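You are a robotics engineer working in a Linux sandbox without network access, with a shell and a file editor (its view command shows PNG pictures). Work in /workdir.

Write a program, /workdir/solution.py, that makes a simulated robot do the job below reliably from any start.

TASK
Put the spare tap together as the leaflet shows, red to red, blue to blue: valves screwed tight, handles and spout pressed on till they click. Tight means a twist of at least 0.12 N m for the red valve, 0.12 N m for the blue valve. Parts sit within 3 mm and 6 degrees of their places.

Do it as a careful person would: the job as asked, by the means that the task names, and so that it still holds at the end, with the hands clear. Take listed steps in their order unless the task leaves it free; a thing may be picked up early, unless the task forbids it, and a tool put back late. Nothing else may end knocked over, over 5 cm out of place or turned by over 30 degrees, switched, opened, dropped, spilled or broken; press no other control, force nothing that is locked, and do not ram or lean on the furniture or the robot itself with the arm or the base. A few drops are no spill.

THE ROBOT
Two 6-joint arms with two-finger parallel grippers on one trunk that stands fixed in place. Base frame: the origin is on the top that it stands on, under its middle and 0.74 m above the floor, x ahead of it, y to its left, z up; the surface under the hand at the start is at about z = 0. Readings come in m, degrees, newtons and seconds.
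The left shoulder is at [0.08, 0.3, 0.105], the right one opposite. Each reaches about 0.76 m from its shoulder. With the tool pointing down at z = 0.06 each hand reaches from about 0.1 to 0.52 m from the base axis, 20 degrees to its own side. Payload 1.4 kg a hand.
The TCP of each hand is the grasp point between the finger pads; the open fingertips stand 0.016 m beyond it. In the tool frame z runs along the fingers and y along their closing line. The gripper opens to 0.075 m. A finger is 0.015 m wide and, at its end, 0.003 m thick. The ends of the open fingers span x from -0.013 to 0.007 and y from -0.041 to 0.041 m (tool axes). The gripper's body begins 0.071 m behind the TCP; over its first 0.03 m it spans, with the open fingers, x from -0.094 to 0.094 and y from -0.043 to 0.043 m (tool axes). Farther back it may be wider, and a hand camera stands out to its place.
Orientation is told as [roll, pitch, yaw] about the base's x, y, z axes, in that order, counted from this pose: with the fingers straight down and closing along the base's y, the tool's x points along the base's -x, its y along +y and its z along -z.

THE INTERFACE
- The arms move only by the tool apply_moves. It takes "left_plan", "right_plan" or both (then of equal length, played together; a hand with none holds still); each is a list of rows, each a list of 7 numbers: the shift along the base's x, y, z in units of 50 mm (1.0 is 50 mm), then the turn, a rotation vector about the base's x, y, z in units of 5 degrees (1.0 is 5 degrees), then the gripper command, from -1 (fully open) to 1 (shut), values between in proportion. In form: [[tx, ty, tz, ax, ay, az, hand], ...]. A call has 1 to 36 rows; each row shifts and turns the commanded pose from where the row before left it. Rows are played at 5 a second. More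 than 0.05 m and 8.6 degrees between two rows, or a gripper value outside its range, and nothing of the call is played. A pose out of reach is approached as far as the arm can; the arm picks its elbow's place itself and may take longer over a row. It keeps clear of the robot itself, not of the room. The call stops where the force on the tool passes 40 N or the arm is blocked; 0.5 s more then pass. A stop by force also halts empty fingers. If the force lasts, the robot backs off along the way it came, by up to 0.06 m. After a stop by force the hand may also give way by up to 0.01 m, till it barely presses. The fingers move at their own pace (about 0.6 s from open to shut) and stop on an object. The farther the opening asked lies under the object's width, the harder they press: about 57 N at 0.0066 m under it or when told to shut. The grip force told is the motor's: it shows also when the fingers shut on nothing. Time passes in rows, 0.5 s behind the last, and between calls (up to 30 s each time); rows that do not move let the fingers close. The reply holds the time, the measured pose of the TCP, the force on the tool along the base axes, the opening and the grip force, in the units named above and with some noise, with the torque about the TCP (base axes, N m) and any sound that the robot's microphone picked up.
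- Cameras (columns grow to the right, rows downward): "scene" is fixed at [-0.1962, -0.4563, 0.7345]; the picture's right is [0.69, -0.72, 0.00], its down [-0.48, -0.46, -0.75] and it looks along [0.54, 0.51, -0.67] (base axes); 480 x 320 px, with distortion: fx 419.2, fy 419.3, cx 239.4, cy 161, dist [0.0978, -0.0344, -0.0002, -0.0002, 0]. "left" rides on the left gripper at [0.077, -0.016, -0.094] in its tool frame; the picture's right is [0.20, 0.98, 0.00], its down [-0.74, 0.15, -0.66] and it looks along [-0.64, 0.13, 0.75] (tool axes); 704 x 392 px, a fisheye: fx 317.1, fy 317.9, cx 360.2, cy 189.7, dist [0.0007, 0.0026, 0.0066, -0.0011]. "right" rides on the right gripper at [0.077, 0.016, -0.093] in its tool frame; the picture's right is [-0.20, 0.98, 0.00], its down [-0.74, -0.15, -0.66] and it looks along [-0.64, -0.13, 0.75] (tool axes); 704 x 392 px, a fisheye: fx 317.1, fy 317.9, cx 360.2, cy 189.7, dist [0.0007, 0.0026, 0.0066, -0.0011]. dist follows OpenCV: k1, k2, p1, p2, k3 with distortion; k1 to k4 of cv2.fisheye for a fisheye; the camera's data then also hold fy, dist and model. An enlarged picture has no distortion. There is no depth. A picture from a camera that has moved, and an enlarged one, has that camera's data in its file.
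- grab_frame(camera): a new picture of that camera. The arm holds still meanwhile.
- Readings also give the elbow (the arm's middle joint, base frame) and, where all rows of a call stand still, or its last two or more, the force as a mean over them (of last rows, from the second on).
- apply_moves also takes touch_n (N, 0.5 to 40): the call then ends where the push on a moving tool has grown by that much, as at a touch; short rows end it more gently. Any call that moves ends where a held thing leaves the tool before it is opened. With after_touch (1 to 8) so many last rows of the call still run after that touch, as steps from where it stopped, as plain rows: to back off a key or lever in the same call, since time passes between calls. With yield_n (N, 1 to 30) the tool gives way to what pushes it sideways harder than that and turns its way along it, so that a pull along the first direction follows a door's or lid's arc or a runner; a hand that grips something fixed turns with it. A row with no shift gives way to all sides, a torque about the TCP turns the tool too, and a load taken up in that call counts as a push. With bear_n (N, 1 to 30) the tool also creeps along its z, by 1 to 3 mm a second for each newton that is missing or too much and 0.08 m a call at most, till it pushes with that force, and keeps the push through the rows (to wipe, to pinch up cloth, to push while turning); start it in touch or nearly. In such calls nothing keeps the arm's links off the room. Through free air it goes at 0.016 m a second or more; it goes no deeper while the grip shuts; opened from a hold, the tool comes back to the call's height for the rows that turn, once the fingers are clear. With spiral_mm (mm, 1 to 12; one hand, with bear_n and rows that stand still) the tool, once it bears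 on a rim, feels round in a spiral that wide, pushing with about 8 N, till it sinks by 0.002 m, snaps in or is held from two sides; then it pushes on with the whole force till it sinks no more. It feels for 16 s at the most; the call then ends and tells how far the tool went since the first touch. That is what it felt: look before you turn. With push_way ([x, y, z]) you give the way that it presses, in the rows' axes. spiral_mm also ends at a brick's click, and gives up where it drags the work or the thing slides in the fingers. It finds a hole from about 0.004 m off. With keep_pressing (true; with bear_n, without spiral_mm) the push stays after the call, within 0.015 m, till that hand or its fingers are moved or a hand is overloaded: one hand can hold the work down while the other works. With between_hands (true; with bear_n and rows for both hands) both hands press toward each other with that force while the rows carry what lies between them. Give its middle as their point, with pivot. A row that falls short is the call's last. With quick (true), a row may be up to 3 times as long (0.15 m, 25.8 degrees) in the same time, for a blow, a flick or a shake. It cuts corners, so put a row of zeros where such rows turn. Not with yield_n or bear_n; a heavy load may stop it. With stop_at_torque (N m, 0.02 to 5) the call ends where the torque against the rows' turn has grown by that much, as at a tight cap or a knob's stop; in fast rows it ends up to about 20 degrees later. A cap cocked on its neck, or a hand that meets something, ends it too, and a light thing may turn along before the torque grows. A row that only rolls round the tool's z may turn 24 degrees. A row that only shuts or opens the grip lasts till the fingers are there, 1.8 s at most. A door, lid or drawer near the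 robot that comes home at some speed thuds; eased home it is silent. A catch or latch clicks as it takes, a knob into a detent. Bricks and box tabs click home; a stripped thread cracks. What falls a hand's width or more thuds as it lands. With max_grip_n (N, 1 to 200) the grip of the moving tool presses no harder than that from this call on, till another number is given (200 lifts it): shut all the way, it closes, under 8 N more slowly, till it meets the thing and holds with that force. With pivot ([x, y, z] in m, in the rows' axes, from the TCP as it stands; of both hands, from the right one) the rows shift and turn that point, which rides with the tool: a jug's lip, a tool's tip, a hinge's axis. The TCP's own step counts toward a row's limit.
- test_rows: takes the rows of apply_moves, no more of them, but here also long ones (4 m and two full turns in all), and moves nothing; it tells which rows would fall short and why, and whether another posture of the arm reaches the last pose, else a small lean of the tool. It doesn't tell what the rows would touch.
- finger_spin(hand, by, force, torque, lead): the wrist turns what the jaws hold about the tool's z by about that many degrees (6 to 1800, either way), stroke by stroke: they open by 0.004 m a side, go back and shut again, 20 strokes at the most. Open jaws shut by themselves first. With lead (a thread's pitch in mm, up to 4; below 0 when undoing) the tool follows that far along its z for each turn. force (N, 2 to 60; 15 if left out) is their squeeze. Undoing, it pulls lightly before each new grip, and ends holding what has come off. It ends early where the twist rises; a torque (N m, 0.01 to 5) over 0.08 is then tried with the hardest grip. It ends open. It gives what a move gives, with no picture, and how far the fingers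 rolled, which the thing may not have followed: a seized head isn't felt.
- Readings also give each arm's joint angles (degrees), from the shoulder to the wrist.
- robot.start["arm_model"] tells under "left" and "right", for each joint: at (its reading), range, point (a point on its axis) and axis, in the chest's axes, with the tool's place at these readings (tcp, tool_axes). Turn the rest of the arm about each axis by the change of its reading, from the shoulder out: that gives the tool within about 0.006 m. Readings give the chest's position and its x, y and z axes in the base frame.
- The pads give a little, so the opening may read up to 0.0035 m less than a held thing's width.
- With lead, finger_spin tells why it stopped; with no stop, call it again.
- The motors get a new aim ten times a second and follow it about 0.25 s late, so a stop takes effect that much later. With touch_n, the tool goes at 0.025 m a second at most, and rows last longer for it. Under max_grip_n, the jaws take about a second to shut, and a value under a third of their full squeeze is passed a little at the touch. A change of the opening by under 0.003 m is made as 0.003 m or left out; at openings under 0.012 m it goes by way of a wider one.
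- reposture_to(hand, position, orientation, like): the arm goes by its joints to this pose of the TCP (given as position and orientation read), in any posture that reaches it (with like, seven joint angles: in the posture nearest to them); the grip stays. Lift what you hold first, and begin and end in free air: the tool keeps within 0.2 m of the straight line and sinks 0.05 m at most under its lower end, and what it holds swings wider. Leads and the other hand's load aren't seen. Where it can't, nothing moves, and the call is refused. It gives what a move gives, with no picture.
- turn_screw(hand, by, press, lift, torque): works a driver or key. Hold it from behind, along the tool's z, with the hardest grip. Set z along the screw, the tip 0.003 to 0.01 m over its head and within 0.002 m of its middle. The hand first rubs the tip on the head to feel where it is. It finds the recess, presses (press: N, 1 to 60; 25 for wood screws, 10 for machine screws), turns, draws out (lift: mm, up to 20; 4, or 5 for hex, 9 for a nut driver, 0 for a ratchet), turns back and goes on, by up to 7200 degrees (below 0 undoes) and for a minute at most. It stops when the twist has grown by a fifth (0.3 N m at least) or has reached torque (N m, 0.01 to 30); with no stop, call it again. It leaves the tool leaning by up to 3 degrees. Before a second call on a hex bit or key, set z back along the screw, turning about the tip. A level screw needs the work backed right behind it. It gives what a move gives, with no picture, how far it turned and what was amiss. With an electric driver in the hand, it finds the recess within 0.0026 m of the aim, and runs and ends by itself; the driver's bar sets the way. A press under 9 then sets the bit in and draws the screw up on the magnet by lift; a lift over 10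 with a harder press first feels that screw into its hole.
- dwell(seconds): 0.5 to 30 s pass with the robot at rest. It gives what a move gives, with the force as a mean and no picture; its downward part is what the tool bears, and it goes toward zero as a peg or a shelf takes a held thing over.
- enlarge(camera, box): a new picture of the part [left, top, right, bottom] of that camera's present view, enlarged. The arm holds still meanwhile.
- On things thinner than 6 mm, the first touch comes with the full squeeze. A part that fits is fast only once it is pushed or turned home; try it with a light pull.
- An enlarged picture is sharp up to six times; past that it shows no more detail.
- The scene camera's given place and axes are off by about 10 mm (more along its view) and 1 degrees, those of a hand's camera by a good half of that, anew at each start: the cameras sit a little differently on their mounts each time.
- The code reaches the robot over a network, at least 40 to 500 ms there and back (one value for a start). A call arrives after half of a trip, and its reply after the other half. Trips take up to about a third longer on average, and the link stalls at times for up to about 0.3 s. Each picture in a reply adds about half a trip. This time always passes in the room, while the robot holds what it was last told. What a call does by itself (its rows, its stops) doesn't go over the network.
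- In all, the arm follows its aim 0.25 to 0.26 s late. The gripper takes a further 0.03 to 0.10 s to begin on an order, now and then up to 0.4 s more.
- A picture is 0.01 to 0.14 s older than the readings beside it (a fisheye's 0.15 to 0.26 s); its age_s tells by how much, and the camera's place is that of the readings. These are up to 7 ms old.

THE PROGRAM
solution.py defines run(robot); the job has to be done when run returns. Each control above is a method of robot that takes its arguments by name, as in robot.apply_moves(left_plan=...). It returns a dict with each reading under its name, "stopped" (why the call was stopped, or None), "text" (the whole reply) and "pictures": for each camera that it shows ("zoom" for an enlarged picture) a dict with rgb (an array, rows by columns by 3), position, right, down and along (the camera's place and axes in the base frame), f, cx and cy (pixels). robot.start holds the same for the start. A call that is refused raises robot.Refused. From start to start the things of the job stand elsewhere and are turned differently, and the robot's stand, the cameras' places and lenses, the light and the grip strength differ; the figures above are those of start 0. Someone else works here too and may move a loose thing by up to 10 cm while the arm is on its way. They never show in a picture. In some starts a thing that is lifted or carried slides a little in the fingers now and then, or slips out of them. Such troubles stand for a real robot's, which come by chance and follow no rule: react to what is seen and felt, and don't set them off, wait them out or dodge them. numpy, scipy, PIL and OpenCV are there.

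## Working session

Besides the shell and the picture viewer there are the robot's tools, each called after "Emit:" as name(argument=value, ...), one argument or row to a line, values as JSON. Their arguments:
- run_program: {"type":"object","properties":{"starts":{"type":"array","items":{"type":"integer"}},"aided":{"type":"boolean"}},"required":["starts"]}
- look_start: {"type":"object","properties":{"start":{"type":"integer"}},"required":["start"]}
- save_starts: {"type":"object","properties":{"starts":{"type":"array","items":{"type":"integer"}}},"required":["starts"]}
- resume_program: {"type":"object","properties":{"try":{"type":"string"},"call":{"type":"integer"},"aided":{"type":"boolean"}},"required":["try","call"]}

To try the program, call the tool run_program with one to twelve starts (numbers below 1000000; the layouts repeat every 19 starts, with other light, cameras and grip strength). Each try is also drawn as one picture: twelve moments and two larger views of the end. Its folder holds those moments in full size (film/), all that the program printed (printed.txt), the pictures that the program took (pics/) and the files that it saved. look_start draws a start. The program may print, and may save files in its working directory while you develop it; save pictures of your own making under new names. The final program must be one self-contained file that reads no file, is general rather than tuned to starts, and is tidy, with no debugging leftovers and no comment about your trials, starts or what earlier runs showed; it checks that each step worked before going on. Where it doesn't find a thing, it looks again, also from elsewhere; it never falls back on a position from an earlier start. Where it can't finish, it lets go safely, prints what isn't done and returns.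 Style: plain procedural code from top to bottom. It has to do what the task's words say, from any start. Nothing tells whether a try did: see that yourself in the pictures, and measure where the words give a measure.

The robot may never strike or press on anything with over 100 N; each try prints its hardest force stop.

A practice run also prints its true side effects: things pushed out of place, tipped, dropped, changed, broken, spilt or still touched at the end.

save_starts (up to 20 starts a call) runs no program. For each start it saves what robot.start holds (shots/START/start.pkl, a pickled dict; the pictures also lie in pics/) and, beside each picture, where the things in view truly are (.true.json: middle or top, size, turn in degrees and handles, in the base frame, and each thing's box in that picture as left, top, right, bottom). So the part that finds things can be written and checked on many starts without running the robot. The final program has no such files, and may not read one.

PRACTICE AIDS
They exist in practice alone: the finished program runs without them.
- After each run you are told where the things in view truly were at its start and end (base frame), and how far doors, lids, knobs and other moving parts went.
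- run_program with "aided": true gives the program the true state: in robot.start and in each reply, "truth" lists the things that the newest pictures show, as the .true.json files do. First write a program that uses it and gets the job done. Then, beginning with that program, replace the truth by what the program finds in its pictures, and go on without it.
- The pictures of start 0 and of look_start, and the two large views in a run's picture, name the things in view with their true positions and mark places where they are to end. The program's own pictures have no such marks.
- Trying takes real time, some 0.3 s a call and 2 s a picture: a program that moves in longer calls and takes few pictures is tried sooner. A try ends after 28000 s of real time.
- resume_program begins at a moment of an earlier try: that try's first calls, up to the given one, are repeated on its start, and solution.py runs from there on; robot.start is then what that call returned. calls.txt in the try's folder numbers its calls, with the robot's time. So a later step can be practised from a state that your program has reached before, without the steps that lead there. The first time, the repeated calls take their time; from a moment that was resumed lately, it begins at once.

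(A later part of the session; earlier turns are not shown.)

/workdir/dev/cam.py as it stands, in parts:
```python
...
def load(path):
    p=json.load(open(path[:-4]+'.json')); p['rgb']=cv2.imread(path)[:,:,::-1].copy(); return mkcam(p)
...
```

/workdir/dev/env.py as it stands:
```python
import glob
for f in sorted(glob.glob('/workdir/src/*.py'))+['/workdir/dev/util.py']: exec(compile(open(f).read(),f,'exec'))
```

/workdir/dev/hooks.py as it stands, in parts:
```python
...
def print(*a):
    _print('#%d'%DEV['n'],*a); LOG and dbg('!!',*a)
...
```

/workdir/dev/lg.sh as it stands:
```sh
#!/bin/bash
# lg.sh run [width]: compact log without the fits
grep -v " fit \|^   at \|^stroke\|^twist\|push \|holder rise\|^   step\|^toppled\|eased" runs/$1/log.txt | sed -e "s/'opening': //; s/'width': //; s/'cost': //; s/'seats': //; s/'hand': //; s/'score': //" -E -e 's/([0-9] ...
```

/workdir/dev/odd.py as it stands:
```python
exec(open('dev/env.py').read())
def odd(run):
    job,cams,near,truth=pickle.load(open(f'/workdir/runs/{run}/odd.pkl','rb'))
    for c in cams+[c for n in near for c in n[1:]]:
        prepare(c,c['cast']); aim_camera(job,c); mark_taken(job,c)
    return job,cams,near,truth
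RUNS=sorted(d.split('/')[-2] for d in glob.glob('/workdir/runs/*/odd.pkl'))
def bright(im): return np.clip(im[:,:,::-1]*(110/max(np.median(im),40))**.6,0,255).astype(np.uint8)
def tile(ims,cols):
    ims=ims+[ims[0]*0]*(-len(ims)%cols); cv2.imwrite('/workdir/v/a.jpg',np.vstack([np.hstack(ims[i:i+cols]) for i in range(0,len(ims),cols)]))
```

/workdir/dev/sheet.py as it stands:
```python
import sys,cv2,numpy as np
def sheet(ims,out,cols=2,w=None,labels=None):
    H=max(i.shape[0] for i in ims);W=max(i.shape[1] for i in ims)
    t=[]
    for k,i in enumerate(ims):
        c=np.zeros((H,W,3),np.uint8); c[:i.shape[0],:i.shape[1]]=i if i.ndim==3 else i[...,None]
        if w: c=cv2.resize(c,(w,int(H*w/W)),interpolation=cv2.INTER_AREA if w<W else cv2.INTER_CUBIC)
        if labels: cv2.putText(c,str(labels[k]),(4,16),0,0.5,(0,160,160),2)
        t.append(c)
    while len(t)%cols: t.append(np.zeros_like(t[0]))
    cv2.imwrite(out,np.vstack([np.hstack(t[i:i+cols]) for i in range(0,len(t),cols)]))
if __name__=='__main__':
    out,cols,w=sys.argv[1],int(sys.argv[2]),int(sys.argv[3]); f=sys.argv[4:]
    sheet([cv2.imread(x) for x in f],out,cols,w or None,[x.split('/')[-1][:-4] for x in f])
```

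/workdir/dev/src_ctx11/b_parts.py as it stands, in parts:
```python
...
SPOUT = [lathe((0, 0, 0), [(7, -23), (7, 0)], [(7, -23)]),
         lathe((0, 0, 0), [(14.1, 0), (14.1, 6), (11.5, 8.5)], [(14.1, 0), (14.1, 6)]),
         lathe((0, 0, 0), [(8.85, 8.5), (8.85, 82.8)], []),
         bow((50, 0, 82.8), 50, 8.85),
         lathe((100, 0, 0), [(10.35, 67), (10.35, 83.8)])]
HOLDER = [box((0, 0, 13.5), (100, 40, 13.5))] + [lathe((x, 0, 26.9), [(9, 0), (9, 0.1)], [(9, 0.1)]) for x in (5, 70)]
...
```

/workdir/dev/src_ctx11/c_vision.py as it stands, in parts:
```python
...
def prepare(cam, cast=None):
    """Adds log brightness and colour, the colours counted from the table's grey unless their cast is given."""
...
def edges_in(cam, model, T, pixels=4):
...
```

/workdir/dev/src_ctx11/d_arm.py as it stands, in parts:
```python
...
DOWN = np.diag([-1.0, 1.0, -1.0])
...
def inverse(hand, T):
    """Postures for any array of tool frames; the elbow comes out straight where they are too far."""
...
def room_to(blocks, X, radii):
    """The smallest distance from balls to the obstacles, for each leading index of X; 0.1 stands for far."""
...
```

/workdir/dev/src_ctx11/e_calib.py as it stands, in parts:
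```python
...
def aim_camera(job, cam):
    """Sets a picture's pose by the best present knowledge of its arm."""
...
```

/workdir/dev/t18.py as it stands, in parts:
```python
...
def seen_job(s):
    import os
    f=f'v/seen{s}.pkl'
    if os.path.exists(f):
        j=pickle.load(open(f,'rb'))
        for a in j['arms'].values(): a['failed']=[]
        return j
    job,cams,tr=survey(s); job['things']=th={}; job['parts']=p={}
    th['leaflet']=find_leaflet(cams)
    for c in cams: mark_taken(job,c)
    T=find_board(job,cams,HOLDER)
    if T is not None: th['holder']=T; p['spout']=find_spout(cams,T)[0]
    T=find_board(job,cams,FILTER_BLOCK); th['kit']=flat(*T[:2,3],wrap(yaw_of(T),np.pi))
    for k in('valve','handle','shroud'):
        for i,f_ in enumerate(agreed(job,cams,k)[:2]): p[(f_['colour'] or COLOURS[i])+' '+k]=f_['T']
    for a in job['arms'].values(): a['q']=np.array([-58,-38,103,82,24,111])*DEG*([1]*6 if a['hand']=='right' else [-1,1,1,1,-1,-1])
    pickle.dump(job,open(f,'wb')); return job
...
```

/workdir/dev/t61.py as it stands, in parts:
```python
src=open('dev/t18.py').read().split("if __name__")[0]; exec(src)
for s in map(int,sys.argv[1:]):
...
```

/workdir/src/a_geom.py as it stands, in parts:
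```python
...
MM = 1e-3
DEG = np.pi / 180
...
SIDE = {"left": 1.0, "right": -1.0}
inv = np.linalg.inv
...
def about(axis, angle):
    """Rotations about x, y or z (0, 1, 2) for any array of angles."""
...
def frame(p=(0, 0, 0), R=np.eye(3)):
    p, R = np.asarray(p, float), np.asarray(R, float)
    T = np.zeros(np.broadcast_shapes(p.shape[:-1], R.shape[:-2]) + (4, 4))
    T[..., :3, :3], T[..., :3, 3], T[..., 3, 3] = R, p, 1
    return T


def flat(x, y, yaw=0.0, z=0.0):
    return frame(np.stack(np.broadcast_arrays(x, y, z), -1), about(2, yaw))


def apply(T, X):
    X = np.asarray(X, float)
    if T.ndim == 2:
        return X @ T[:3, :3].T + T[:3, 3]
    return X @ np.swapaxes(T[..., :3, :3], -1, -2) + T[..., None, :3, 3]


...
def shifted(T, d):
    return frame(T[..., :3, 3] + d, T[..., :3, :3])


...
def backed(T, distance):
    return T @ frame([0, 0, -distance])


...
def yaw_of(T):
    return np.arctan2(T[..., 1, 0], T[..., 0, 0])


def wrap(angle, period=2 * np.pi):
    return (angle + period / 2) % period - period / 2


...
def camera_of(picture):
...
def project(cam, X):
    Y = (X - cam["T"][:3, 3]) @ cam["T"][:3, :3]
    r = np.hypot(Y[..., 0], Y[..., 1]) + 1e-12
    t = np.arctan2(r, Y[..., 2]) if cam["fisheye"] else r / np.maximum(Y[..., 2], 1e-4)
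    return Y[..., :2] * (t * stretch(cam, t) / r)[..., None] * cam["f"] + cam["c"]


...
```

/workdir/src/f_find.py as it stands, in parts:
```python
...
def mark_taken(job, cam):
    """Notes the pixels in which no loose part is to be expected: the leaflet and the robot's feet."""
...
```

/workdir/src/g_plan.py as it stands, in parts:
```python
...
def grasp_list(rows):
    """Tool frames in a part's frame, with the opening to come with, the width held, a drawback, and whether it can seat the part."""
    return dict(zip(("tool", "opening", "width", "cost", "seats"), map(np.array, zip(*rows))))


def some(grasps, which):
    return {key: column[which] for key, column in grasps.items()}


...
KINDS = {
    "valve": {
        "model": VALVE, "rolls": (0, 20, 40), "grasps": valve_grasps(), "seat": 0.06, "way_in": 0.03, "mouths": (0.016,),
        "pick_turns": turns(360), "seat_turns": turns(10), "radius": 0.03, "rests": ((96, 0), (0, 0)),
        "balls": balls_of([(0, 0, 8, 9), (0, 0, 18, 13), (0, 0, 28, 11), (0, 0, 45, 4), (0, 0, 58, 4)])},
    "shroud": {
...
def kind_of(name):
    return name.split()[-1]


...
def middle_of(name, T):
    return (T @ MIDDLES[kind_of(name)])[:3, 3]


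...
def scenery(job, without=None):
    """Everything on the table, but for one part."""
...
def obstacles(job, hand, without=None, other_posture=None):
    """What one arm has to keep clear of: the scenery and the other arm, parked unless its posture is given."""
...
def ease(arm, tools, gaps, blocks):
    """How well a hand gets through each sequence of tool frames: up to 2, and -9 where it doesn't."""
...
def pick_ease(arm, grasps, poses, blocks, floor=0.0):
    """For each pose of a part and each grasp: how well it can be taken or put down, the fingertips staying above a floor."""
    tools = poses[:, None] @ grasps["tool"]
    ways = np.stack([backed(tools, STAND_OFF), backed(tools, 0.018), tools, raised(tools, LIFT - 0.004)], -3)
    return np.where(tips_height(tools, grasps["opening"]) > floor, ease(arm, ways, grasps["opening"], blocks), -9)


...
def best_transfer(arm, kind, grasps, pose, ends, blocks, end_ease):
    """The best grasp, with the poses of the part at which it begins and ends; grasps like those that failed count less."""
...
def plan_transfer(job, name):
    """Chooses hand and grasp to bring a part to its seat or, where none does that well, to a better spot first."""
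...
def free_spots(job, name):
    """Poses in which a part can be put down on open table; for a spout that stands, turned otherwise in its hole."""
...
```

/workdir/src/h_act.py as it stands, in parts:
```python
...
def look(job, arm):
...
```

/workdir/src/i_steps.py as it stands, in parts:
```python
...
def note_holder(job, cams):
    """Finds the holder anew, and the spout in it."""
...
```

```bash
cd /workdir; cat >> dev/util.py <<'EOF'

def run_cam(run,name,job,gap=0.075):
    """a picture of a run, as look() would give it"""
    import json
    d=f'/workdir/runs/{run}/pics/'; hand=name.split('_')[1]
    def pic(n):
        j=json.load(open(d+n+'.json')); j['rgb']=cv2.imread(d+n+'.png')[:,:,::-1].copy(); return j
    sg=SIDE[hand]
    R=np.array([[0.20*sg,0.98,0],[-0.74,0.15*sg,-0.66],[-0.64,0.13*sg,0.75]]).T
    c0=camera_of(pic('000_'+hand)); tool0=frame([0.3985,0.2978*sg,0.1311],DOWN)
    mount=inv(tool0)@c0['T']
    cam=prepare(camera_of(pic(name))); cam.update(hand=hand,q=inverse(hand,cam['T']@inv(mount)),slack=np.zeros(6),gap=gap)
    aim_camera(job,cam); mark_taken(job,cam); return cam
def state(run,tag):
    return pickle.load(open(f'/workdir/runs/{run}/state_{tag}.pkl','rb'))[0]
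def drawn(cam,*pairs):
    im=np.clip(cam['rgb'][:,:,::-1]*(110/max(np.median(cam['rgb']),40))**.6,0,255).astype(np.uint8).copy()
    for (m,T),col in zip(pairs,((0,255,0),(0,0,255),(255,0,0),(0,255,255),(255,0,255))):
        for u in project(cam,apply(T,edges_in({**cam,'hidden':cam['blind']},m,T,3)[0])): cv2.circle(im,(int(round(u[0])),int(round(u[1]))),0,col,-1)
    return im
EOF
cat > dev/t62.py <<'EOF'
exec(open('dev/odd.py').read())
R='045_start44'; job=state(R,'red_valve')
print(job['things']['holder'][:3,3],yaw_of(job['things']['holder'])/DEG,job['parts']['spout'][:3,3],yaw_of(job['parts']['spout'])/DEG)
cam=run_cam(R,'046_right',job); old=job['things']['holder'],job['parts']['spout']
note_holder(job,[cam])
print(job['things']['holder'][:3,3],yaw_of(job['things']['holder'])/DEG,job['parts']['spout'][:3,3],yaw_of(job['parts']['spout'])/DEG)
c2=run_cam(R,'038_right',job)
tile([drawn(c,(HOLDER,job['things']['holder']),(SPOUT,job['parts']['spout']),(SPOUT,old[1])) for c in (cam,c2)],2)
EOF
python3 dev/t62.py
```

```text
[ 0.22 -0.19  0.  ] -94.98893867021683 [ 0.22 -0.12  0.03] 171.1055185541783
holder flat/toppled 0.54 0.0
[ 0.22 -0.19  0.  ] -94.98893867021683 [ 0.22 -0.12  0.03] 171.1055185541783
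```

View /workdir/v/a.jpg

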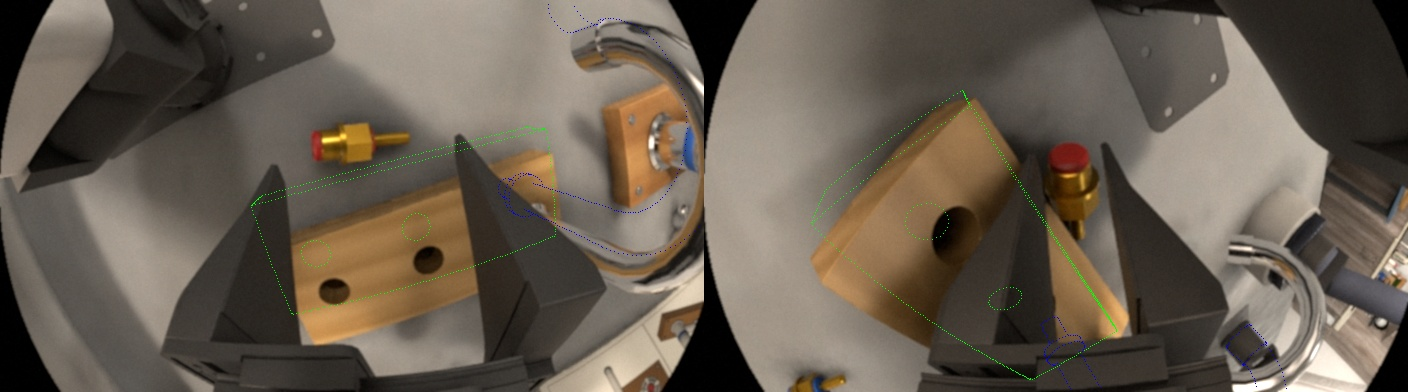

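```bash
cd /workdir; sed -i "s/046_right/062_right/; s/038_right/046_right/" dev/t62.py; python3 dev/t62.py; ls runs/045_start44/pics | sed -n 48,64p; ls runs | grep "start6$\|start25$\|start44$"; dev/lg.sh 025_start6 150 | head -20
```

```text
[ 0.22 -0.19  0.  ] -94.98893867021683 [ 0.22 -0.12  0.03] 171.1055185541783
holder flat/toppled 0.6 0.0
[ 0.24 -0.18  0.  ] -90.65373039414493 [ 0.25 -0.11  0.03] 147.67904914751622
062_right.png
063_zoom.json
063_zoom.png
071_left.json
071_left.png
072_zoom.json
072_zoom.png
082_right.json
082_right.png
083_zoom.json
083_zoom.png
085_right.json
085_right.png
086_zoom.json
086_zoom.png
089_right.json
089_right.png
010_start6
024_start6
025_start6
045_start44
{'spout': array([ 224., -116., 30.]), 'red valve': array([ 158., -243., 15.]), 'blue valve': array([ 435., -210., 15.]), 'blue handle': array([347., 1
== mark red_valve call 16 t 17.6
red valve {0.02, 0.01, 1.26, False, -1.99, 'right', 'to_seat': False} [-0.98 0. -0.17] [ 0.32 -0.31 0.02]
gap 0.0 0.01 [-0.8 0.3 16.4]
!! red valve: the fingers missed the red valve
red valve {0.07, 0.06, 0.74, False, -0.19, 'left', 'to_seat': False} [-0. -0.99 0.1 ] [0.15 0.1 0.02]
 #41 left {} F [0.0, 3.5, -1.1] gap 0.07 | left hand out of reach, approached as far as the arm can: row 17 (row 17: the arm would meet the other arm;
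 #42 left {} F [-0.1, -1.9, 0.6] gap 0.07 | left hand out of reach, approached as far as the arm can: row 1 (row 1: the arm would meet the other arm; 
!! red valve: the left arm didn't get where it should
red valve {0.07, 0.06, 0.74, False, -0.92, 'left', 'to_seat': False} [-0. -0.99 0.1 ] [ 0.35 -0.04 0.02]
 #58 left {} F [0.3, 1.7, 0.0] gap 0.07 | left hand out of reach, approached as far as the arm can: row 2 (row 2: the arm would meet the robot's body;
 #59 left {} F [0.2, 1.7, 0.0] gap 0.07 | left hand out of reach, approached as far as the arm can: row 1 (row 1: the arm would meet the robot's body;
gap 0.06 0.06 [0.5 0. 1. ]
 #70 left {'bear_n': 2} F [0.0, -1.0, -1.2] gap 0.06 | 
put down [-2.05 -0.28 0.53 -0.01 -0.09 -0.08]
red valve {0.04, 0.02, 0.05, True, 1.59, 'left', 'to_seat': True} [ 0.87 0. -0.5 ] [0.23 0.21 0.06]
gap 0.02 0.02 [ 0.6 -0.4 1. ]
miss [-0.61 -1.52 14.98 1.04 0.4 -0.17]
miss [-1.06 0.61 -0.65 0.17 0.42 0.06]
miss [ 1.59 0.78 0.92 0.21 -0.28 -0.21]
```

View /workdir/v/a.jpg

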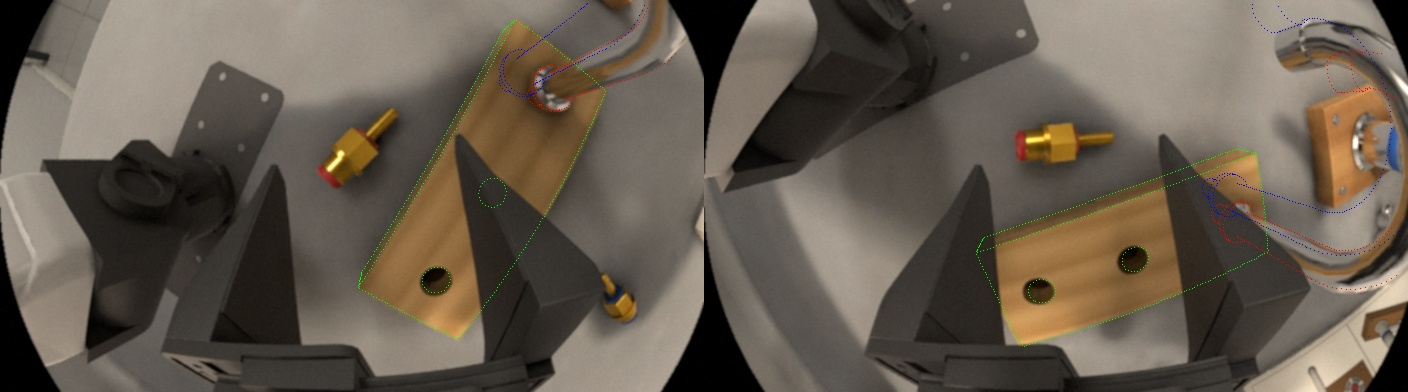

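```bash
cd /workdir; cp -r src dev/src_ctx12; python3 - <<'EOF'
import re
s=open('dev/t18.py').read()
s=s.replace("        for a in j['arms'].values(): a['failed']=[]\n","        for a in j['arms'].values(): a['failed']=[]; a['load']=None\n        j.update(clicked=set(),on_tap=set(),fallen=set(),doubts=[])\n")
open('dev/t18.py','w').write(s)
EOF
ls v/seen*; (python3 dev/t18.py 0 1 2 4 5 6 7 8 9 > v/o1.txt 2>&1 &) ; python3 dev/t18.py 10 11 12 13 14 15 16 17 18 > v/o2.txt 2>&1; sleep 20; cat v/o1.txt v/o2.txt
```

```text
v/seen0.pkl
v/seen1.pkl
v/seen10.pkl
v/seen11.pkl
v/seen12.pkl
v/seen13.pkl
v/seen14.pkl
v/seen15.pkl
v/seen16.pkl
v/seen17.pkl
v/seen18.pkl
v/seen2.pkl
v/seen3.pkl
v/seen4.pkl
v/seen5.pkl
v/seen6.pkl
v/seen7.pkl
v/seen8.pkl
v/seen9.pkl
0 R-96w62/74:1.0>R-65w22/44:1.9 | R+65w22/44:1.4 | L+0:1.5 | L+10:1.5 | L-10:1.9 | L-10:1.9 | R+20z54:1.9 4s
1 L+55w22/44:1.4 | R+70w7/15:0.4>R-65w22/44:1.9 | L+0:1.6 | L+35:0.4 | L-10:1.9 | L-10:1.9 | R+20z54:1.9 6s
2 L-70w22/44:1.6 | L+120w19/27:0.8>R-70w22/44:1.8 | L-10:1.4 | L+10:1.5 | L-10:1.9 | missing | L+20z69:0.8>L+25z39:1.1 5s
4 R-80w22/44:1.2 | R-130w19/33:0.9>R-65w22/44:1.9 | L+0:1.5 | L+10:1.5 | L+10:1.8 | L-10:1.9 | R+20z54:1.4>L+20z54:1.7 7s
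5 R+65w22/44:1.4 | R-130w19/27:0.5>R-70w22/44:1.8 | L+10:1.5 | L+10:1.3 | L-10:1.9 | L-20:1.6 | R+20z54:1.9 5s
6 FAIL | R+60w22/44:1.5 | L+0:1.6 | L+0:1.6 | L-10:1.9 | L-10:1.9 | L+20z54:1.9 3s
7 R+55w22/44:1.3 | L+55w22/44:1.8 | L+10:1.4 | L+10:1.3 | L-10:1.9 | R+0:1.8 | R+20z54:1.9 1s
8 R+55w22/36:1.1 | R+70w22/44:0.8 | R+10:1.5 | R+20:1.3 | R-10:1.9 | R-10:1.7 | R+20z54:1.6 1s
9 L+60w22/44:1.3 | R+65w22/44:1.4 | L+10:1.4 | L+0:1.6 | L-10:1.9 | L+0:1.9 | R+30z55:1.2 1s
10 R-70w22/44:1.6 | R+55w19/27:0.1>R+55w22/44:1.8 | L-10:1.4 | L+0:1.6 | L-10:1.9 | L-10:1.9 | L+20z54:1.9 5s
11 L+55w22/44:1.8 | R-80w22/44:1.2 | L+0:1.6 | L+40:-2.0 | L-10:1.9 | L-10:1.9 | L+20z54:1.9 5s
12 R-65w22/44:1.9 | L-120w22/44:1.4>R-65w22/44:1.9 | L+10:1.5 | L+10:1.5 | L-10:1.9 | L-10:1.9 | L+20z54:1.6 5s
13 R+55w22/44:1.8 | R-110w22/44:1.4>R-65w22/44:1.9 | R+0:1.6 | R+0:1.6 | R+0:1.2 | R-30:1.2 | R+20z54:1.9 4s
14 R+90w19/27:0.6>R-65w22/44:1.9 | L-130w19/27:-0.8>R-65w22/44:1.9 | L+10:1.5 | L+10:1.5 | L-10:1.9 | L-10:1.9 | R+20z54:1.3>L+20z54:1.7 8s
15 R+65w22/44:0.9 | R-120w19/41:1.1>R-65w22/44:1.9 | L+0:1.6 | L+0:1.6 | L+10:1.6 | R-10:1.4 | R+20z54:1.4>L+25z54:1.7 6s
16 L+80w19/41:1.3>L+55w22/44:1.8 | R+65w22/44:1.4 | L+0:1.5 | L+10:1.5 | L-10:1.9 | L-10:1.9 | L+20z54:1.9 6s
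17 R-100w22/44:1.4>R-70w22/44:1.8 | R-65w22/44:1.9 | L-10:1.5 | L+10:1.5 | L-10:1.9 | L-10:1.8 | L+20z54:1.8 5s
18 R-120w22/44:1.4>R-65w22/44:1.9 | R-70w22/44:1.2 | L+0:1.5 | L+20:1.3 | L-10:1.9 | R-10:1.9 | R+20z54:1.9 4s
```

```bash
cd /workdir; cat > dev/t63.py <<'EOF'
exec(open('dev/t18.py').read().split("if __name__")[0])
for s,n in ((6,'red valve'),(11,'blue shroud'),(14,'blue valve'),(1,'blue shroud'),(10,'blue valve')):
    job=seen_job(s); T=job['parts'][n]; p=middle_of(n,T)
    print(s,n,p*1e3,T[:3,2],'holder',job['things']['holder'][:3,3]*1e3,yaw_of(job['things']['holder'])/DEG,'tap',job['tap'][:3,3]*1e3)
    b=KINDS[kind_of(n)]['balls']; print('  room',room_to(scenery(job,n),apply(T,b[:,:3])[:,None],b[:,3:])*1e3)
EOF
python3 dev/t63.py; dev/lg.sh 025_start11 150 | grep -A12 "mark blue_shroud"; dev/lg.sh 029_start33 150 | grep -A12 "mark blue_valve"; grep -n "^HOLDER\|^SHUT_HAND" -A2 src/b_*.py
```

```text
6 red valve [ 166.24 -211.39   12.  ] [ 0.17  0.98 -0.1 ] holder [ 219.41 -186.6     0.  ] -94.66082372075573 tap [233.54 134.06   0.  ]
  room [ 4.11 -0.82  0.26  5.69  4.48]
11 blue shroud [135.75 291.94  14.  ] [0. 0. 1.] holder [ 317.33 -167.42    0.  ] -93.20364583838004 tap [282.98  85.9    0.  ]
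  room [100. 100. 100. 100. 100. 100. 100. 100.]
14 blue valve [410.21 -33.28  12.  ] [ 0.17 -0.98 -0.1 ] holder [367.9  -69.23   0.  ] -73.02848009352394 tap [292.79 179.68   0.  ]
  room [ 4.73 -0.47  0.32  5.27  3.7 ]
1 blue shroud [128.46 243.87  14.  ] [0. 0. 1.] holder [ 291.06 -219.18    0.  ] -82.37603940818634 tap [232.59  33.16   0.  ]
  room [80.6  80.6  77.65 76.86 93.48 92.81 72.89 72.05]
10 blue valve [ 402.64 -123.9    12.  ] [-0.86  0.5  -0.1 ] holder [422.98 -13.89   0.  ] -100.3508969838534 tap [279.64 178.1    0.  ]
  room [10.56  3.22  1.87  3.19 -1.16]
== mark blue_shroud call 325 t 640.5
blue shroud {0.06, 0.03, 1.0, True, 0.38, 'left', 'to_seat': True} [ 0.57 0. -0.82] [0.29 0.01 0.08]
gap 0.03 0.03 [0.1 0. 0.1]
miss [-0.42 2.29 6.23 -1.15 -0.62 -0.11]
miss [-0.2 -0.25 1.2 -0.07 -0.04 0.17]
miss [-0.85 0.54 26.11 -0.49 0.09 0.14]
miss [ 1.46 -0.98 -0.65 0.13 0.39 0.11]
miss [-0.32 0.79 0.7 -0.44 -0.2 -0.05]
== mark lined_blue_shroud call 363 t 690.0
 #364 left {'bear_n': 4} F [2.6, 1.0, 5.4] gap 0.03 | 
== mark on_blue_shroud call 366 t 698.8
seat blue shroud [-1.03 0.58 -0.36 0.2 -1.7 -0. ]
== mark red_handle call 369 t 700.6
== mark blue_valve call 160 t 317.4
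blue valve {0.02, 0.01, 1.66, False, -0.64, 'left', 'to_seat': False} [-0.77 0. 0.64] [0.1 0.07 0.02]
gap 0.01 0.01 [-1.1 0.2 -0.9]
 #188 left {'bear_n': 2} F [0.1, 0.6, 1.4] gap 0.01 | 
put down [-4.99 -0.88 1.38 -0.16 -0.54 -0.01]
blue valve {0.04, 0.02, 0.02, True, 1.80, 'right', 'to_seat': True} [ 0.82 0. -0.57] [0.3 0.1 0.06]
gap 0.02 0.02 [-1.2 -0.8 0.6]
 #210 right {} F [-1.0, -1.3, -0.6] gap 0.0 | stopped in row 4 (right hand): the held thing left the tool
!! blue valve: the right arm was stopped on its way: stopped in row 4 (right hand): the held thing left the tool; the commanded pose is now the measur
likeliest blue valve [0.75 0.18 0.17 0.17 0.15 0.14 0.14 0.14 0.14 0.12 0.12 0.11] [124.34 36.25 17.08] [-0.99 0. -0.17]
blue valve {0.04, 0.02, 0.02, True, 1.80, 'right', 'to_seat': True} [ 0.82 0. -0.57] [0.3 0.1 0.06]
gap 0.02 0.02 [-0.2 -0.4 0.8]
miss [-2.2 -0.63 9.89 0.22 0.45 0.45]
src/b_parts.py:24:HOLDER = [box((0, 0, 13.5), (100, 40, 13.5))] + [lathe((x, 0, 26.9), [(9, 0), (9, 0.1)], [(9, 0.1)]) for x in (5, 70)]
src/b_parts.py:25:SHUT_HAND = [box((-6, 0, -15), (13, 13, 31)), box((-22, 0, -45), (30, 25, 15)), box((-44, 0, -100), (51, 43, 42))]
src/b_parts.py-26-FILTER_BLOCK = [box((0, 0, 12.5), (75, 35, 12.5))]
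src/b_parts.py-27-LEAFLET = [wire([(0, -209, 4), (0, 209, 4), (150, 209, 263), (150, -209, 263), (0, -209, 4)])]
```

Emit:
look_start(
  start=11,
)

```text
time: 0.0
left_position: [0.3992, 0.2978, 0.1176]
left_orientation: [-0.2, -0.4, 0.1]
left_wrist_force: [0.0, -0.9, -0.2]
left_torque: [-0.02, -0.04, -0.06]
left_finger_gap: 0.0751
left_gripper_force: 0.1
left_joint angles: [0.2, 24.6, 0.0, 76.1, 78.9, 89.8, 0.3]
left_elbow: [0.1901, 0.2989, 0.345]
right_position: [0.3977, -0.2978, 0.1308]
right_orientation: [0.1, 0.1, -0.1]
right_wrist_force: [0.1, 0.7, 0.3]
right_torque: [-0.02, 0.07, -0.03]
right_finger_gap: 0.0751
right_gripper_force: 0.1
right_joint angles: [0.3, 24.9, 0.0, 72.8, 82.4, 89.9, 0.3]
right_elbow: [0.1911, -0.2989, 0.344]
chest position: [-0.0, -0.0001, 0.1049]
chest axes: [[1.0, 0.0, 0.0], [0.0, 1.0, 0.0], [0.0, 0.0, 1.0]]
pictures: runs/046_start11/pics/000_scene.png, runs/046_start11/pics/000_right.png, runs/046_start11/pics/000_left.png
```

```bash
cd /workdir; cat > dev/t64.py <<'EOF'
exec(open('dev/odd.py').read())
job=state('045_start44','red_valve'); n='red valve'; T=job['parts'][n]; G=KINDS['valve']['grasps']
print(len(G['cost']))
for hand,arm in job['arms'].items():
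    full=obstacles(job,hand,n); h=job['things'].pop('holder'); nohold=obstacles(job,hand,n); sp=job['parts'].pop('spout'); nosp=obstacles(job,hand,n); job['things']['holder']=h; job['parts']['spout']=sp
    for tag,b in (('all',full),('no holder',nohold),('no holder, spout',nosp),('nothing',[])):
        e=pick_ease(arm,G,T[None],b,-0.004)[0]; k=np.argsort(G['cost']-e)[:3]
        print(hand,tag,(e>-9).sum(),[(round(e[i],2),round(G['cost'][i],2),round(G['width'][i]*1e3),(T@G['tool'][i])[:3,2].round(2)) for i in k])
EOF
python3 dev/t64.py
```

```text
2252
left all 0 [(-9.0, 0.0, 22, array([-0.12, -0.71, -0.69])), (-9.0, 0.0, 22, array([-0.13, -0.77, -0.63])), (-9.0, 0.0, 22, array([ 0.01,  0.07, -1.  ]))]
left no holder 0 [(-9.0, 0.0, 22, array([-0.12, -0.71, -0.69])), (-9.0, 0.0, 22, array([-0.13, -0.77, -0.63])), (-9.0, 0.0, 22, array([ 0.01,  0.07, -1.  ]))]
left no holder, spout 416 [(2.0, 0.0, 22, array([-0.11, -0.65, -0.75])), (2.0, 0.0, 22, array([-0.1 , -0.58, -0.81])), (2.0, 0.0, 22, array([-0.08, -0.43, -0.9 ]))]
left nothing 489 [(2.0, 0.0, 22, array([-0.1 , -0.58, -0.81])), (2.0, 0.0, 22, array([-0.09, -0.51, -0.86])), (2.0, 0.0, 22, array([-0.08, -0.43, -0.9 ]))]
right all 1 [(-2.02, 2.08, 19, array([-0.27,  0.47, -0.84])), (-9.0, 0.0, 22, array([-0.13, -0.77, -0.63])), (-9.0, 0.0, 22, array([-0.1 , -0.58, -0.81]))]
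right no holder 64 [(2.0, 0.5, 62, array([-0.2 ,  0.04, -0.98])), (2.0, 0.5, 62, array([-0.4 ,  0.07, -0.91])), (2.0, 0.5, 62, array([-0., -0., -1.]))]
right no holder, spout 370 [(2.0, 0.0, 22, array([-0.09, -0.51, -0.86])), (2.0, 0.11, 22, array([-0.09, -0.51, -0.86])), (2.0, 0.32, 22, array([-0.09, -0.51, -0.86]))]
right nothing 370 [(2.0, 0.0, 22, array([-0.09, -0.51, -0.86])), (2.0, 0.11, 22, array([-0.09, -0.51, -0.86])), (2.0, 0.32, 22, array([-0.09, -0.51, -0.86]))]
```

```bash
cd /workdir; cat > dev/t64.py <<'EOF'
exec(open('dev/t18.py').read().split("if __name__")[0])
def rakes():
    rows=[]
    for side,(behind,height),tilt,heading,roll in product((-1,1),((6,16),(11,13),(17,7)),(0,15,30,45),range(0,360,30),range(0,360,30)):
        if tilt==0 and heading: continue
        R=about(2,heading*DEG)@about(1,tilt*DEG)@about(2,roll*DEG)@DOWN
        tool=frame(np.array([-3,-side*behind,height])*MM,R)@frame([0,0,-0.016])
        rows.append((tool,side,behind,tilt/60+0.5*(1-abs(R[1,1]))+(17-behind)/30,False))
    return grasp_list(rows)
RK=rakes()
for job,n in ((state('045_start44','red_valve'),'red valve'),(seen_job(6),'red valve'),(seen_job(14),'blue valve'),(seen_job(10),'blue valve')):
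    T=job['parts'][n]; F=flat(*middle_of(n,T)[:2],np.arctan2(T[1,2],T[0,2]))
    b=KINDS['valve']['balls']; sc=scenery(job,n)
    room=lambda T: room_to(sc,apply(T,b[:,:3]),b[:,3])
    side=max((-1,1),key=lambda s: room(shifted(T,s*0.02*F[:3,1]))); way=side*F[:3,1]
    print('room',room(T),room(shifted(T,0.02*way)),way)
    G=some(RK,RK['opening']==side)
    for hand,arm in job['arms'].items():
        tools=F@G['tool']; ends=shifted(tools,0.022*way)
        e=ease(arm,np.stack([backed(tools,0.04),backed(tools,.018),tools,ends,backed(ends,0.03)],1),0.0,obstacles(job,hand,n))
        k=np.argsort(G['cost']-e)[:3]
        print(hand,(e>0).sum(),[(round(e[i],2),round(G['cost'][i],2),G['width'][i],tools[i][:3,2].round(2),tools[i][:3,0].round(1)) for i in k])
    apex=T[:3,3]+0.078*T[:3,2]
    for d in (0.01,0.02,0.03):
        for T2 in (shifted(T,d*way),flat(*apex[:2],-side*d/0.05)@inv(flat(*apex[:2]))@T):
            job['parts'][n]=T2
            try: p=plan_transfer(job,n); print('  ',d,round(room(T2)*1e3),p['hand'],round(p['score'],2),p['width'],p['opening'],p['to_seat'])
            except Trouble: print('  ',d,'FAIL')
EOF
python3 dev/t64.py
```

```text
room 0.0008380701260089669 0.020761627196685856 [-0.98  0.17  0.  ]
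left 1 [(0.25, 1.12, 6, array([-0.04, -0.25, -0.97]), array([ 1. , -0.2,  0. ])), (-0.57, 1.11, 6, array([-0.17, -0.2 , -0.97]), array([ 1. , -0.2, -0.1])), (-0.91, 1.1, 6, array([ 0.17, -0.47, -0.87]), array([-0.7,  0.5, -0.4]))]
right 2 [(1.01, 1.12, 6, array([ 0.38, -0.32, -0.87]), array([ 0.7, -0.6,  0.5])), (0.16, 0.69, 6, array([-0.2 ,  0.17, -0.97]), array([ 0.3, -0.9, -0.2])), (-0.86, 0.88, 6, array([-0.25,  0.04, -0.97]), array([ 0.7, -0.6, -0.2]))]
   0.01 11 right -0.92 0.062 0.074 False
   0.01 10 left -2.0 0.062 0.074 False
   0.02 21 right -0.53 0.019 0.033 False
   0.02 14 left -1.2 0.062 0.074 False
   0.03 31 right -0.55 0.062 0.074 False
   0.03 17 left -0.05 0.062 0.074 False
room -0.0008159386982203413 0.019097287433214 [-0.98  0.17  0.  ]
left 0 [(-0.91, 1.1, 6, array([ 0.17, -0.47, -0.87]), array([-0.7,  0.5, -0.4])), (-0.96, 1.12, 6, array([-0.04, -0.25, -0.97]), array([ 1. , -0.2,  0. ])), (-0.91, 1.34, 6, array([ 0.38, -0.32, -0.87]), array([-0.9,  0.1, -0.4]))]
right 1 [(0.32, 1.12, 6, array([ 0.38, -0.32, -0.87]), array([ 0.7, -0.6,  0.5])), (-1.01, 0.69, 6, array([-0.2 ,  0.17, -0.97]), array([ 0.3, -0.9, -0.2])), (-1.89, 0.96, 6, array([-0.38,  0.32, -0.87]), array([ 0.3, -0.9, -0.4]))]
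   0.01 9 right -1.76 0.062 0.074 False
   0.01 8 left -2.24 0.062 0.074 False
   0.02 19 right -0.56 0.019 0.027 False
   0.02 12 left -2.0 0.062 0.074 False
   0.03 29 right -0.77 0.062 0.074 False
   0.03 15 left -0.87 0.062 0.074 False
room -0.0004722935255698883 0.019379838610134693 [0.98 0.17 0.  ]
left 13 [(1.27, 0.88, 6, array([-0.17, -0.47, -0.87]), array([-0.2,  0.9, -0.4])), (1.33, 1.15, 6, array([-0.24, -0.66, -0.71]), array([-0.3,  0.7, -0.6])), (0.68, 0.62, 6, array([ 0.04, -0.25, -0.97]), array([-0.2,  1. , -0.3]))]
right 5 [(0.8, 0.62, 6, array([-0.04,  0.25, -0.97]), array([ 0.2, -1. , -0.3])), (0.49, 0.68, 6, array([-0.17,  0.2 , -0.97]), array([-0.6,  0.7,  0.3])), (0.12, 0.43, 6, array([ 0.,  0., -1.]), array([-0.6,  0.8,  0. ]))]
   0.01 9 left 0.63 0.019 0.027 False
   0.01 8 left 0.89 0.019 0.033 False
   0.02 19 right 1.18 0.022 0.036 True
   0.02 11 right 0.97 0.022 0.036 True
   0.03 29 right 1.39 0.022 0.044 True
   0.03 14 right 1.31 0.022 0.044 True
room -0.00115886892650063 0.01767652350853863 [-0.5  -0.87  0.  ]
left 9 [(0.96, 0.93, 6, array([ 0.5 ,  0.  , -0.87]), array([-0.9,  0. , -0.5])), (1.06, 1.1, 6, array([ 0.5 ,  0.  , -0.87]), array([0.8, 0.5, 0.4])), (1.04, 1.25, 6, array([ 0.71,  0.  , -0.71]), array([-0.4,  0.9, -0.4]))]
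right 96 [(1.38, 0.63, 6, array([ 0.  ,  0.26, -0.97]), array([-0.9,  0.5,  0.1])), (1.37, 0.62, 6, array([-0.13,  0.22, -0.97]), array([-0.9,  0.5,  0.2])), (1.11, 0.37, 6, array([ 0.,  0., -1.]), array([-0.9,  0.5,  0. ]))]
   0.01 8 right 0.99 0.019 0.033 False
   0.01 2 right 1.23 0.019 0.040999999999999995 False
   0.02 18 right 1.18 0.022 0.036 True
   0.02 6 right 1.0 0.022 0.036 True
   0.03 27 right 1.66 0.022 0.036 True
   0.03 8 right 1.46 0.022 0.036 True
```

```bash
cd /workdir; cat > dev/t65.py <<'EOF'
exec(open('dev/t18.py').read().split("if __name__")[0])
for job,n in ((state('045_start44','red_valve'),'red valve'),(seen_job(6),'red valve')):
    T=job['parts'][n]; S=job['parts']['spout']; way=np.array([-0.98,0.17,0])
    spots=free_spots(job,'spout'); print(np.round(wrap(yaw_of(spots)-yaw_of(S))/DEG))
    for turn in (-100,-60,-30,30,60,90,180):
        job['parts']['spout']=S@flat(0,0,turn*DEG); o=[]
        for d in (0,0.012):
            job['parts'][n]=shifted(T,d*way)
            try: p=plan_transfer(job,n); o.append((p['hand'],round(p['score'],2),p['width'],round(p['opening'],3),p['to_seat']))
            except Trouble: o.append('FAIL')
        job['parts'][n]=T; e=job['parts']['spout']; job['parts']['spout']=S
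        pl=[best_transfer(a,'spout',KINDS['spout']['grasps'],S,e[None],obstacles(job,h,'spout'),lambda g:pick_ease(a,g,e[None],obstacles(job,h,'spout')))['score'] for h,a in job['arms'].items()]
        print(turn,o,np.round(pl,2),flush=True)
EOF
python3 dev/t65.py
```

```text
[   0.  -10.  -20.  -30.  -40.  -50.  -60.  -70.  -80.  -90. -100.    0.   10.   20.   30.   40.   50.   60.   70.   80.   90.  100.]
-100 [('left', -0.86, 0.007, 0.011, False), ('left', 0.89, 0.022, 0.03, True)] [-6.88  0.49]
-60 [('left', -0.86, 0.007, 0.011, False), ('left', 0.89, 0.022, 0.03, True)] [-6.88  0.79]
-30 [('left', -1.65, 0.019, 0.023, False), ('left', -0.61, 0.022, 0.026, False)] [1.25 1.59]
30 [('right', -3.79, 0.019, 0.027, False), ('right', -1.02, 0.062, 0.074, False)] [-0.13  1.92]
60 [('right', -2.24, 0.007, 0.015, False), ('right', -1.02, 0.007, 0.021, False)] [-0.11  1.72]
90 [('left', -0.86, 0.007, 0.011, False), ('left', 0.89, 0.022, 0.03, True)] [-0.11  0.79]
180 [('left', -0.86, 0.007, 0.011, False), ('left', 0.89, 0.022, 0.03, True)] [-6.88 -6.88]
[   0.  -10.  -20.  -30.  -40.  -50.  -60.  -70.  -80.  -90. -100.    0.   10.   20.   30.   40.   50.   60.   70.   80.   90.  100.]
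-100 [('left', -1.25, 0.007, 0.015, False), ('left', 0.73, 0.022, 0.03, True)] [-6.88  0.54]
-60 [('left', -1.25, 0.007, 0.015, False), ('left', 0.73, 0.022, 0.03, True)] [-6.88  0.79]
-30 [('left', -1.28, 0.019, 0.027, False), ('left', -0.73, 0.022, 0.026, False)] [-1.49  1.59]
30 ['FAIL', ('right', -1.49, 0.062, 0.074, False)] [-0.12  1.92]
60 [('right', -2.48, 0.007, 0.011, False), ('left', -1.3, 0.007, 0.015, False)] [-0.11  1.72]
90 [('left', -1.25, 0.007, 0.015, False), ('left', 0.73, 0.022, 0.03, True)] [-0.11  0.79]
180 [('left', -1.25, 0.007, 0.015, False), ('left', 0.73, 0.022, 0.03, True)] [-6.88 -6.88]
```

```bash
cd /workdir; R=runs/045_start44; grep -n "call 288" -A14 $R/log.txt | cut -c1-120; python3 dev/sheet.py v/a.jpg 3 640 $(ls $R/d*_289_valve.jpg | head -1) $(ls $R/d*_29[45]_valve.jpg | head -1) $(ls $R/d*_29[45]_valve.jpg | tail -1); for r in runs/04[35]* runs/039* runs/029*; do echo $r $(grep "fit holder" $r/log.txt | sed -E 's/.*q=([0-9.]+).*/\1/' | tr '\n' ' '); done | cut -c1-200
```

```text
186:== mark over_blue_valve call 288 t 648.5
187-   d113 fit tap q=0.26 n=445 moved [ 2.1 -2.4  4.2  0.3 -1.8  0.7]
188-   d114 fit valve q=0.67 n=237 moved [ 2.2 -0.7  0.1 -0.  -1.2  1.5]
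189-   d115 fit valve q=0.71 n=680 moved [-2.2  0.7 -0.1 -0.1  1.  -1.3]
190-miss [-2.94  0.76 15.01  0.03  0.28 -0.17]
191-   d116 fit tap q=0.31 n=435 moved [ 0.5 -3.7 -3.2 -1.4  1.2  0.4]
192-   d117 fit valve q=0.35 n=229 moved [ 1.9 -6.3  0.4  1.8  2.1 38.6]
193-   d118 fit valve q=0.22 n=622 moved [-0.9  1.2  0.3  0.1  0.2 -0.6]
194-!! blue valve: the blue valve sits awry in the fingers
195-   at [-0.29 -0.53 19.6  -0.03 -0.01  0.06]
196-== mark over_blue_valve call 297 t 660.1
197-   d119 fit tap q=0.27 n=445 moved [ 3.  -4.5  3.4 -0.  -1.4  0.9]
198-   d120 fit valve q=0.68 n=239 moved [ 2.3 -0.7  0.2  0.  -1.1  1.5]
199-   d121 fit valve q=0.71 n=672 moved [-2.2  0.7 -0.2 -0.   1.  -1.3]
200-miss [-0.06 -0.64 14.98 -0.14 -0.07  0.06]
runs/043_start12
runs/045_start42
runs/045_start43
runs/045_start44 0.62 0.17 0.08 0.08
runs/045_start45
runs/045_start46
runs/045_start47 0.80
runs/039_start3 0.77 0.80 0.77 0.79 0.76 0.75 0.76
runs/039_start39 0.81
runs/039_start41 0.82 0.79 0.79 0.78 0.77 0.78 0.84
runs/029_start31 0.76 0.76 0.76
runs/029_start32
runs/029_start33 0.76
runs/029_start34
runs/029_start35
runs/029_start36
runs/029_start37
```

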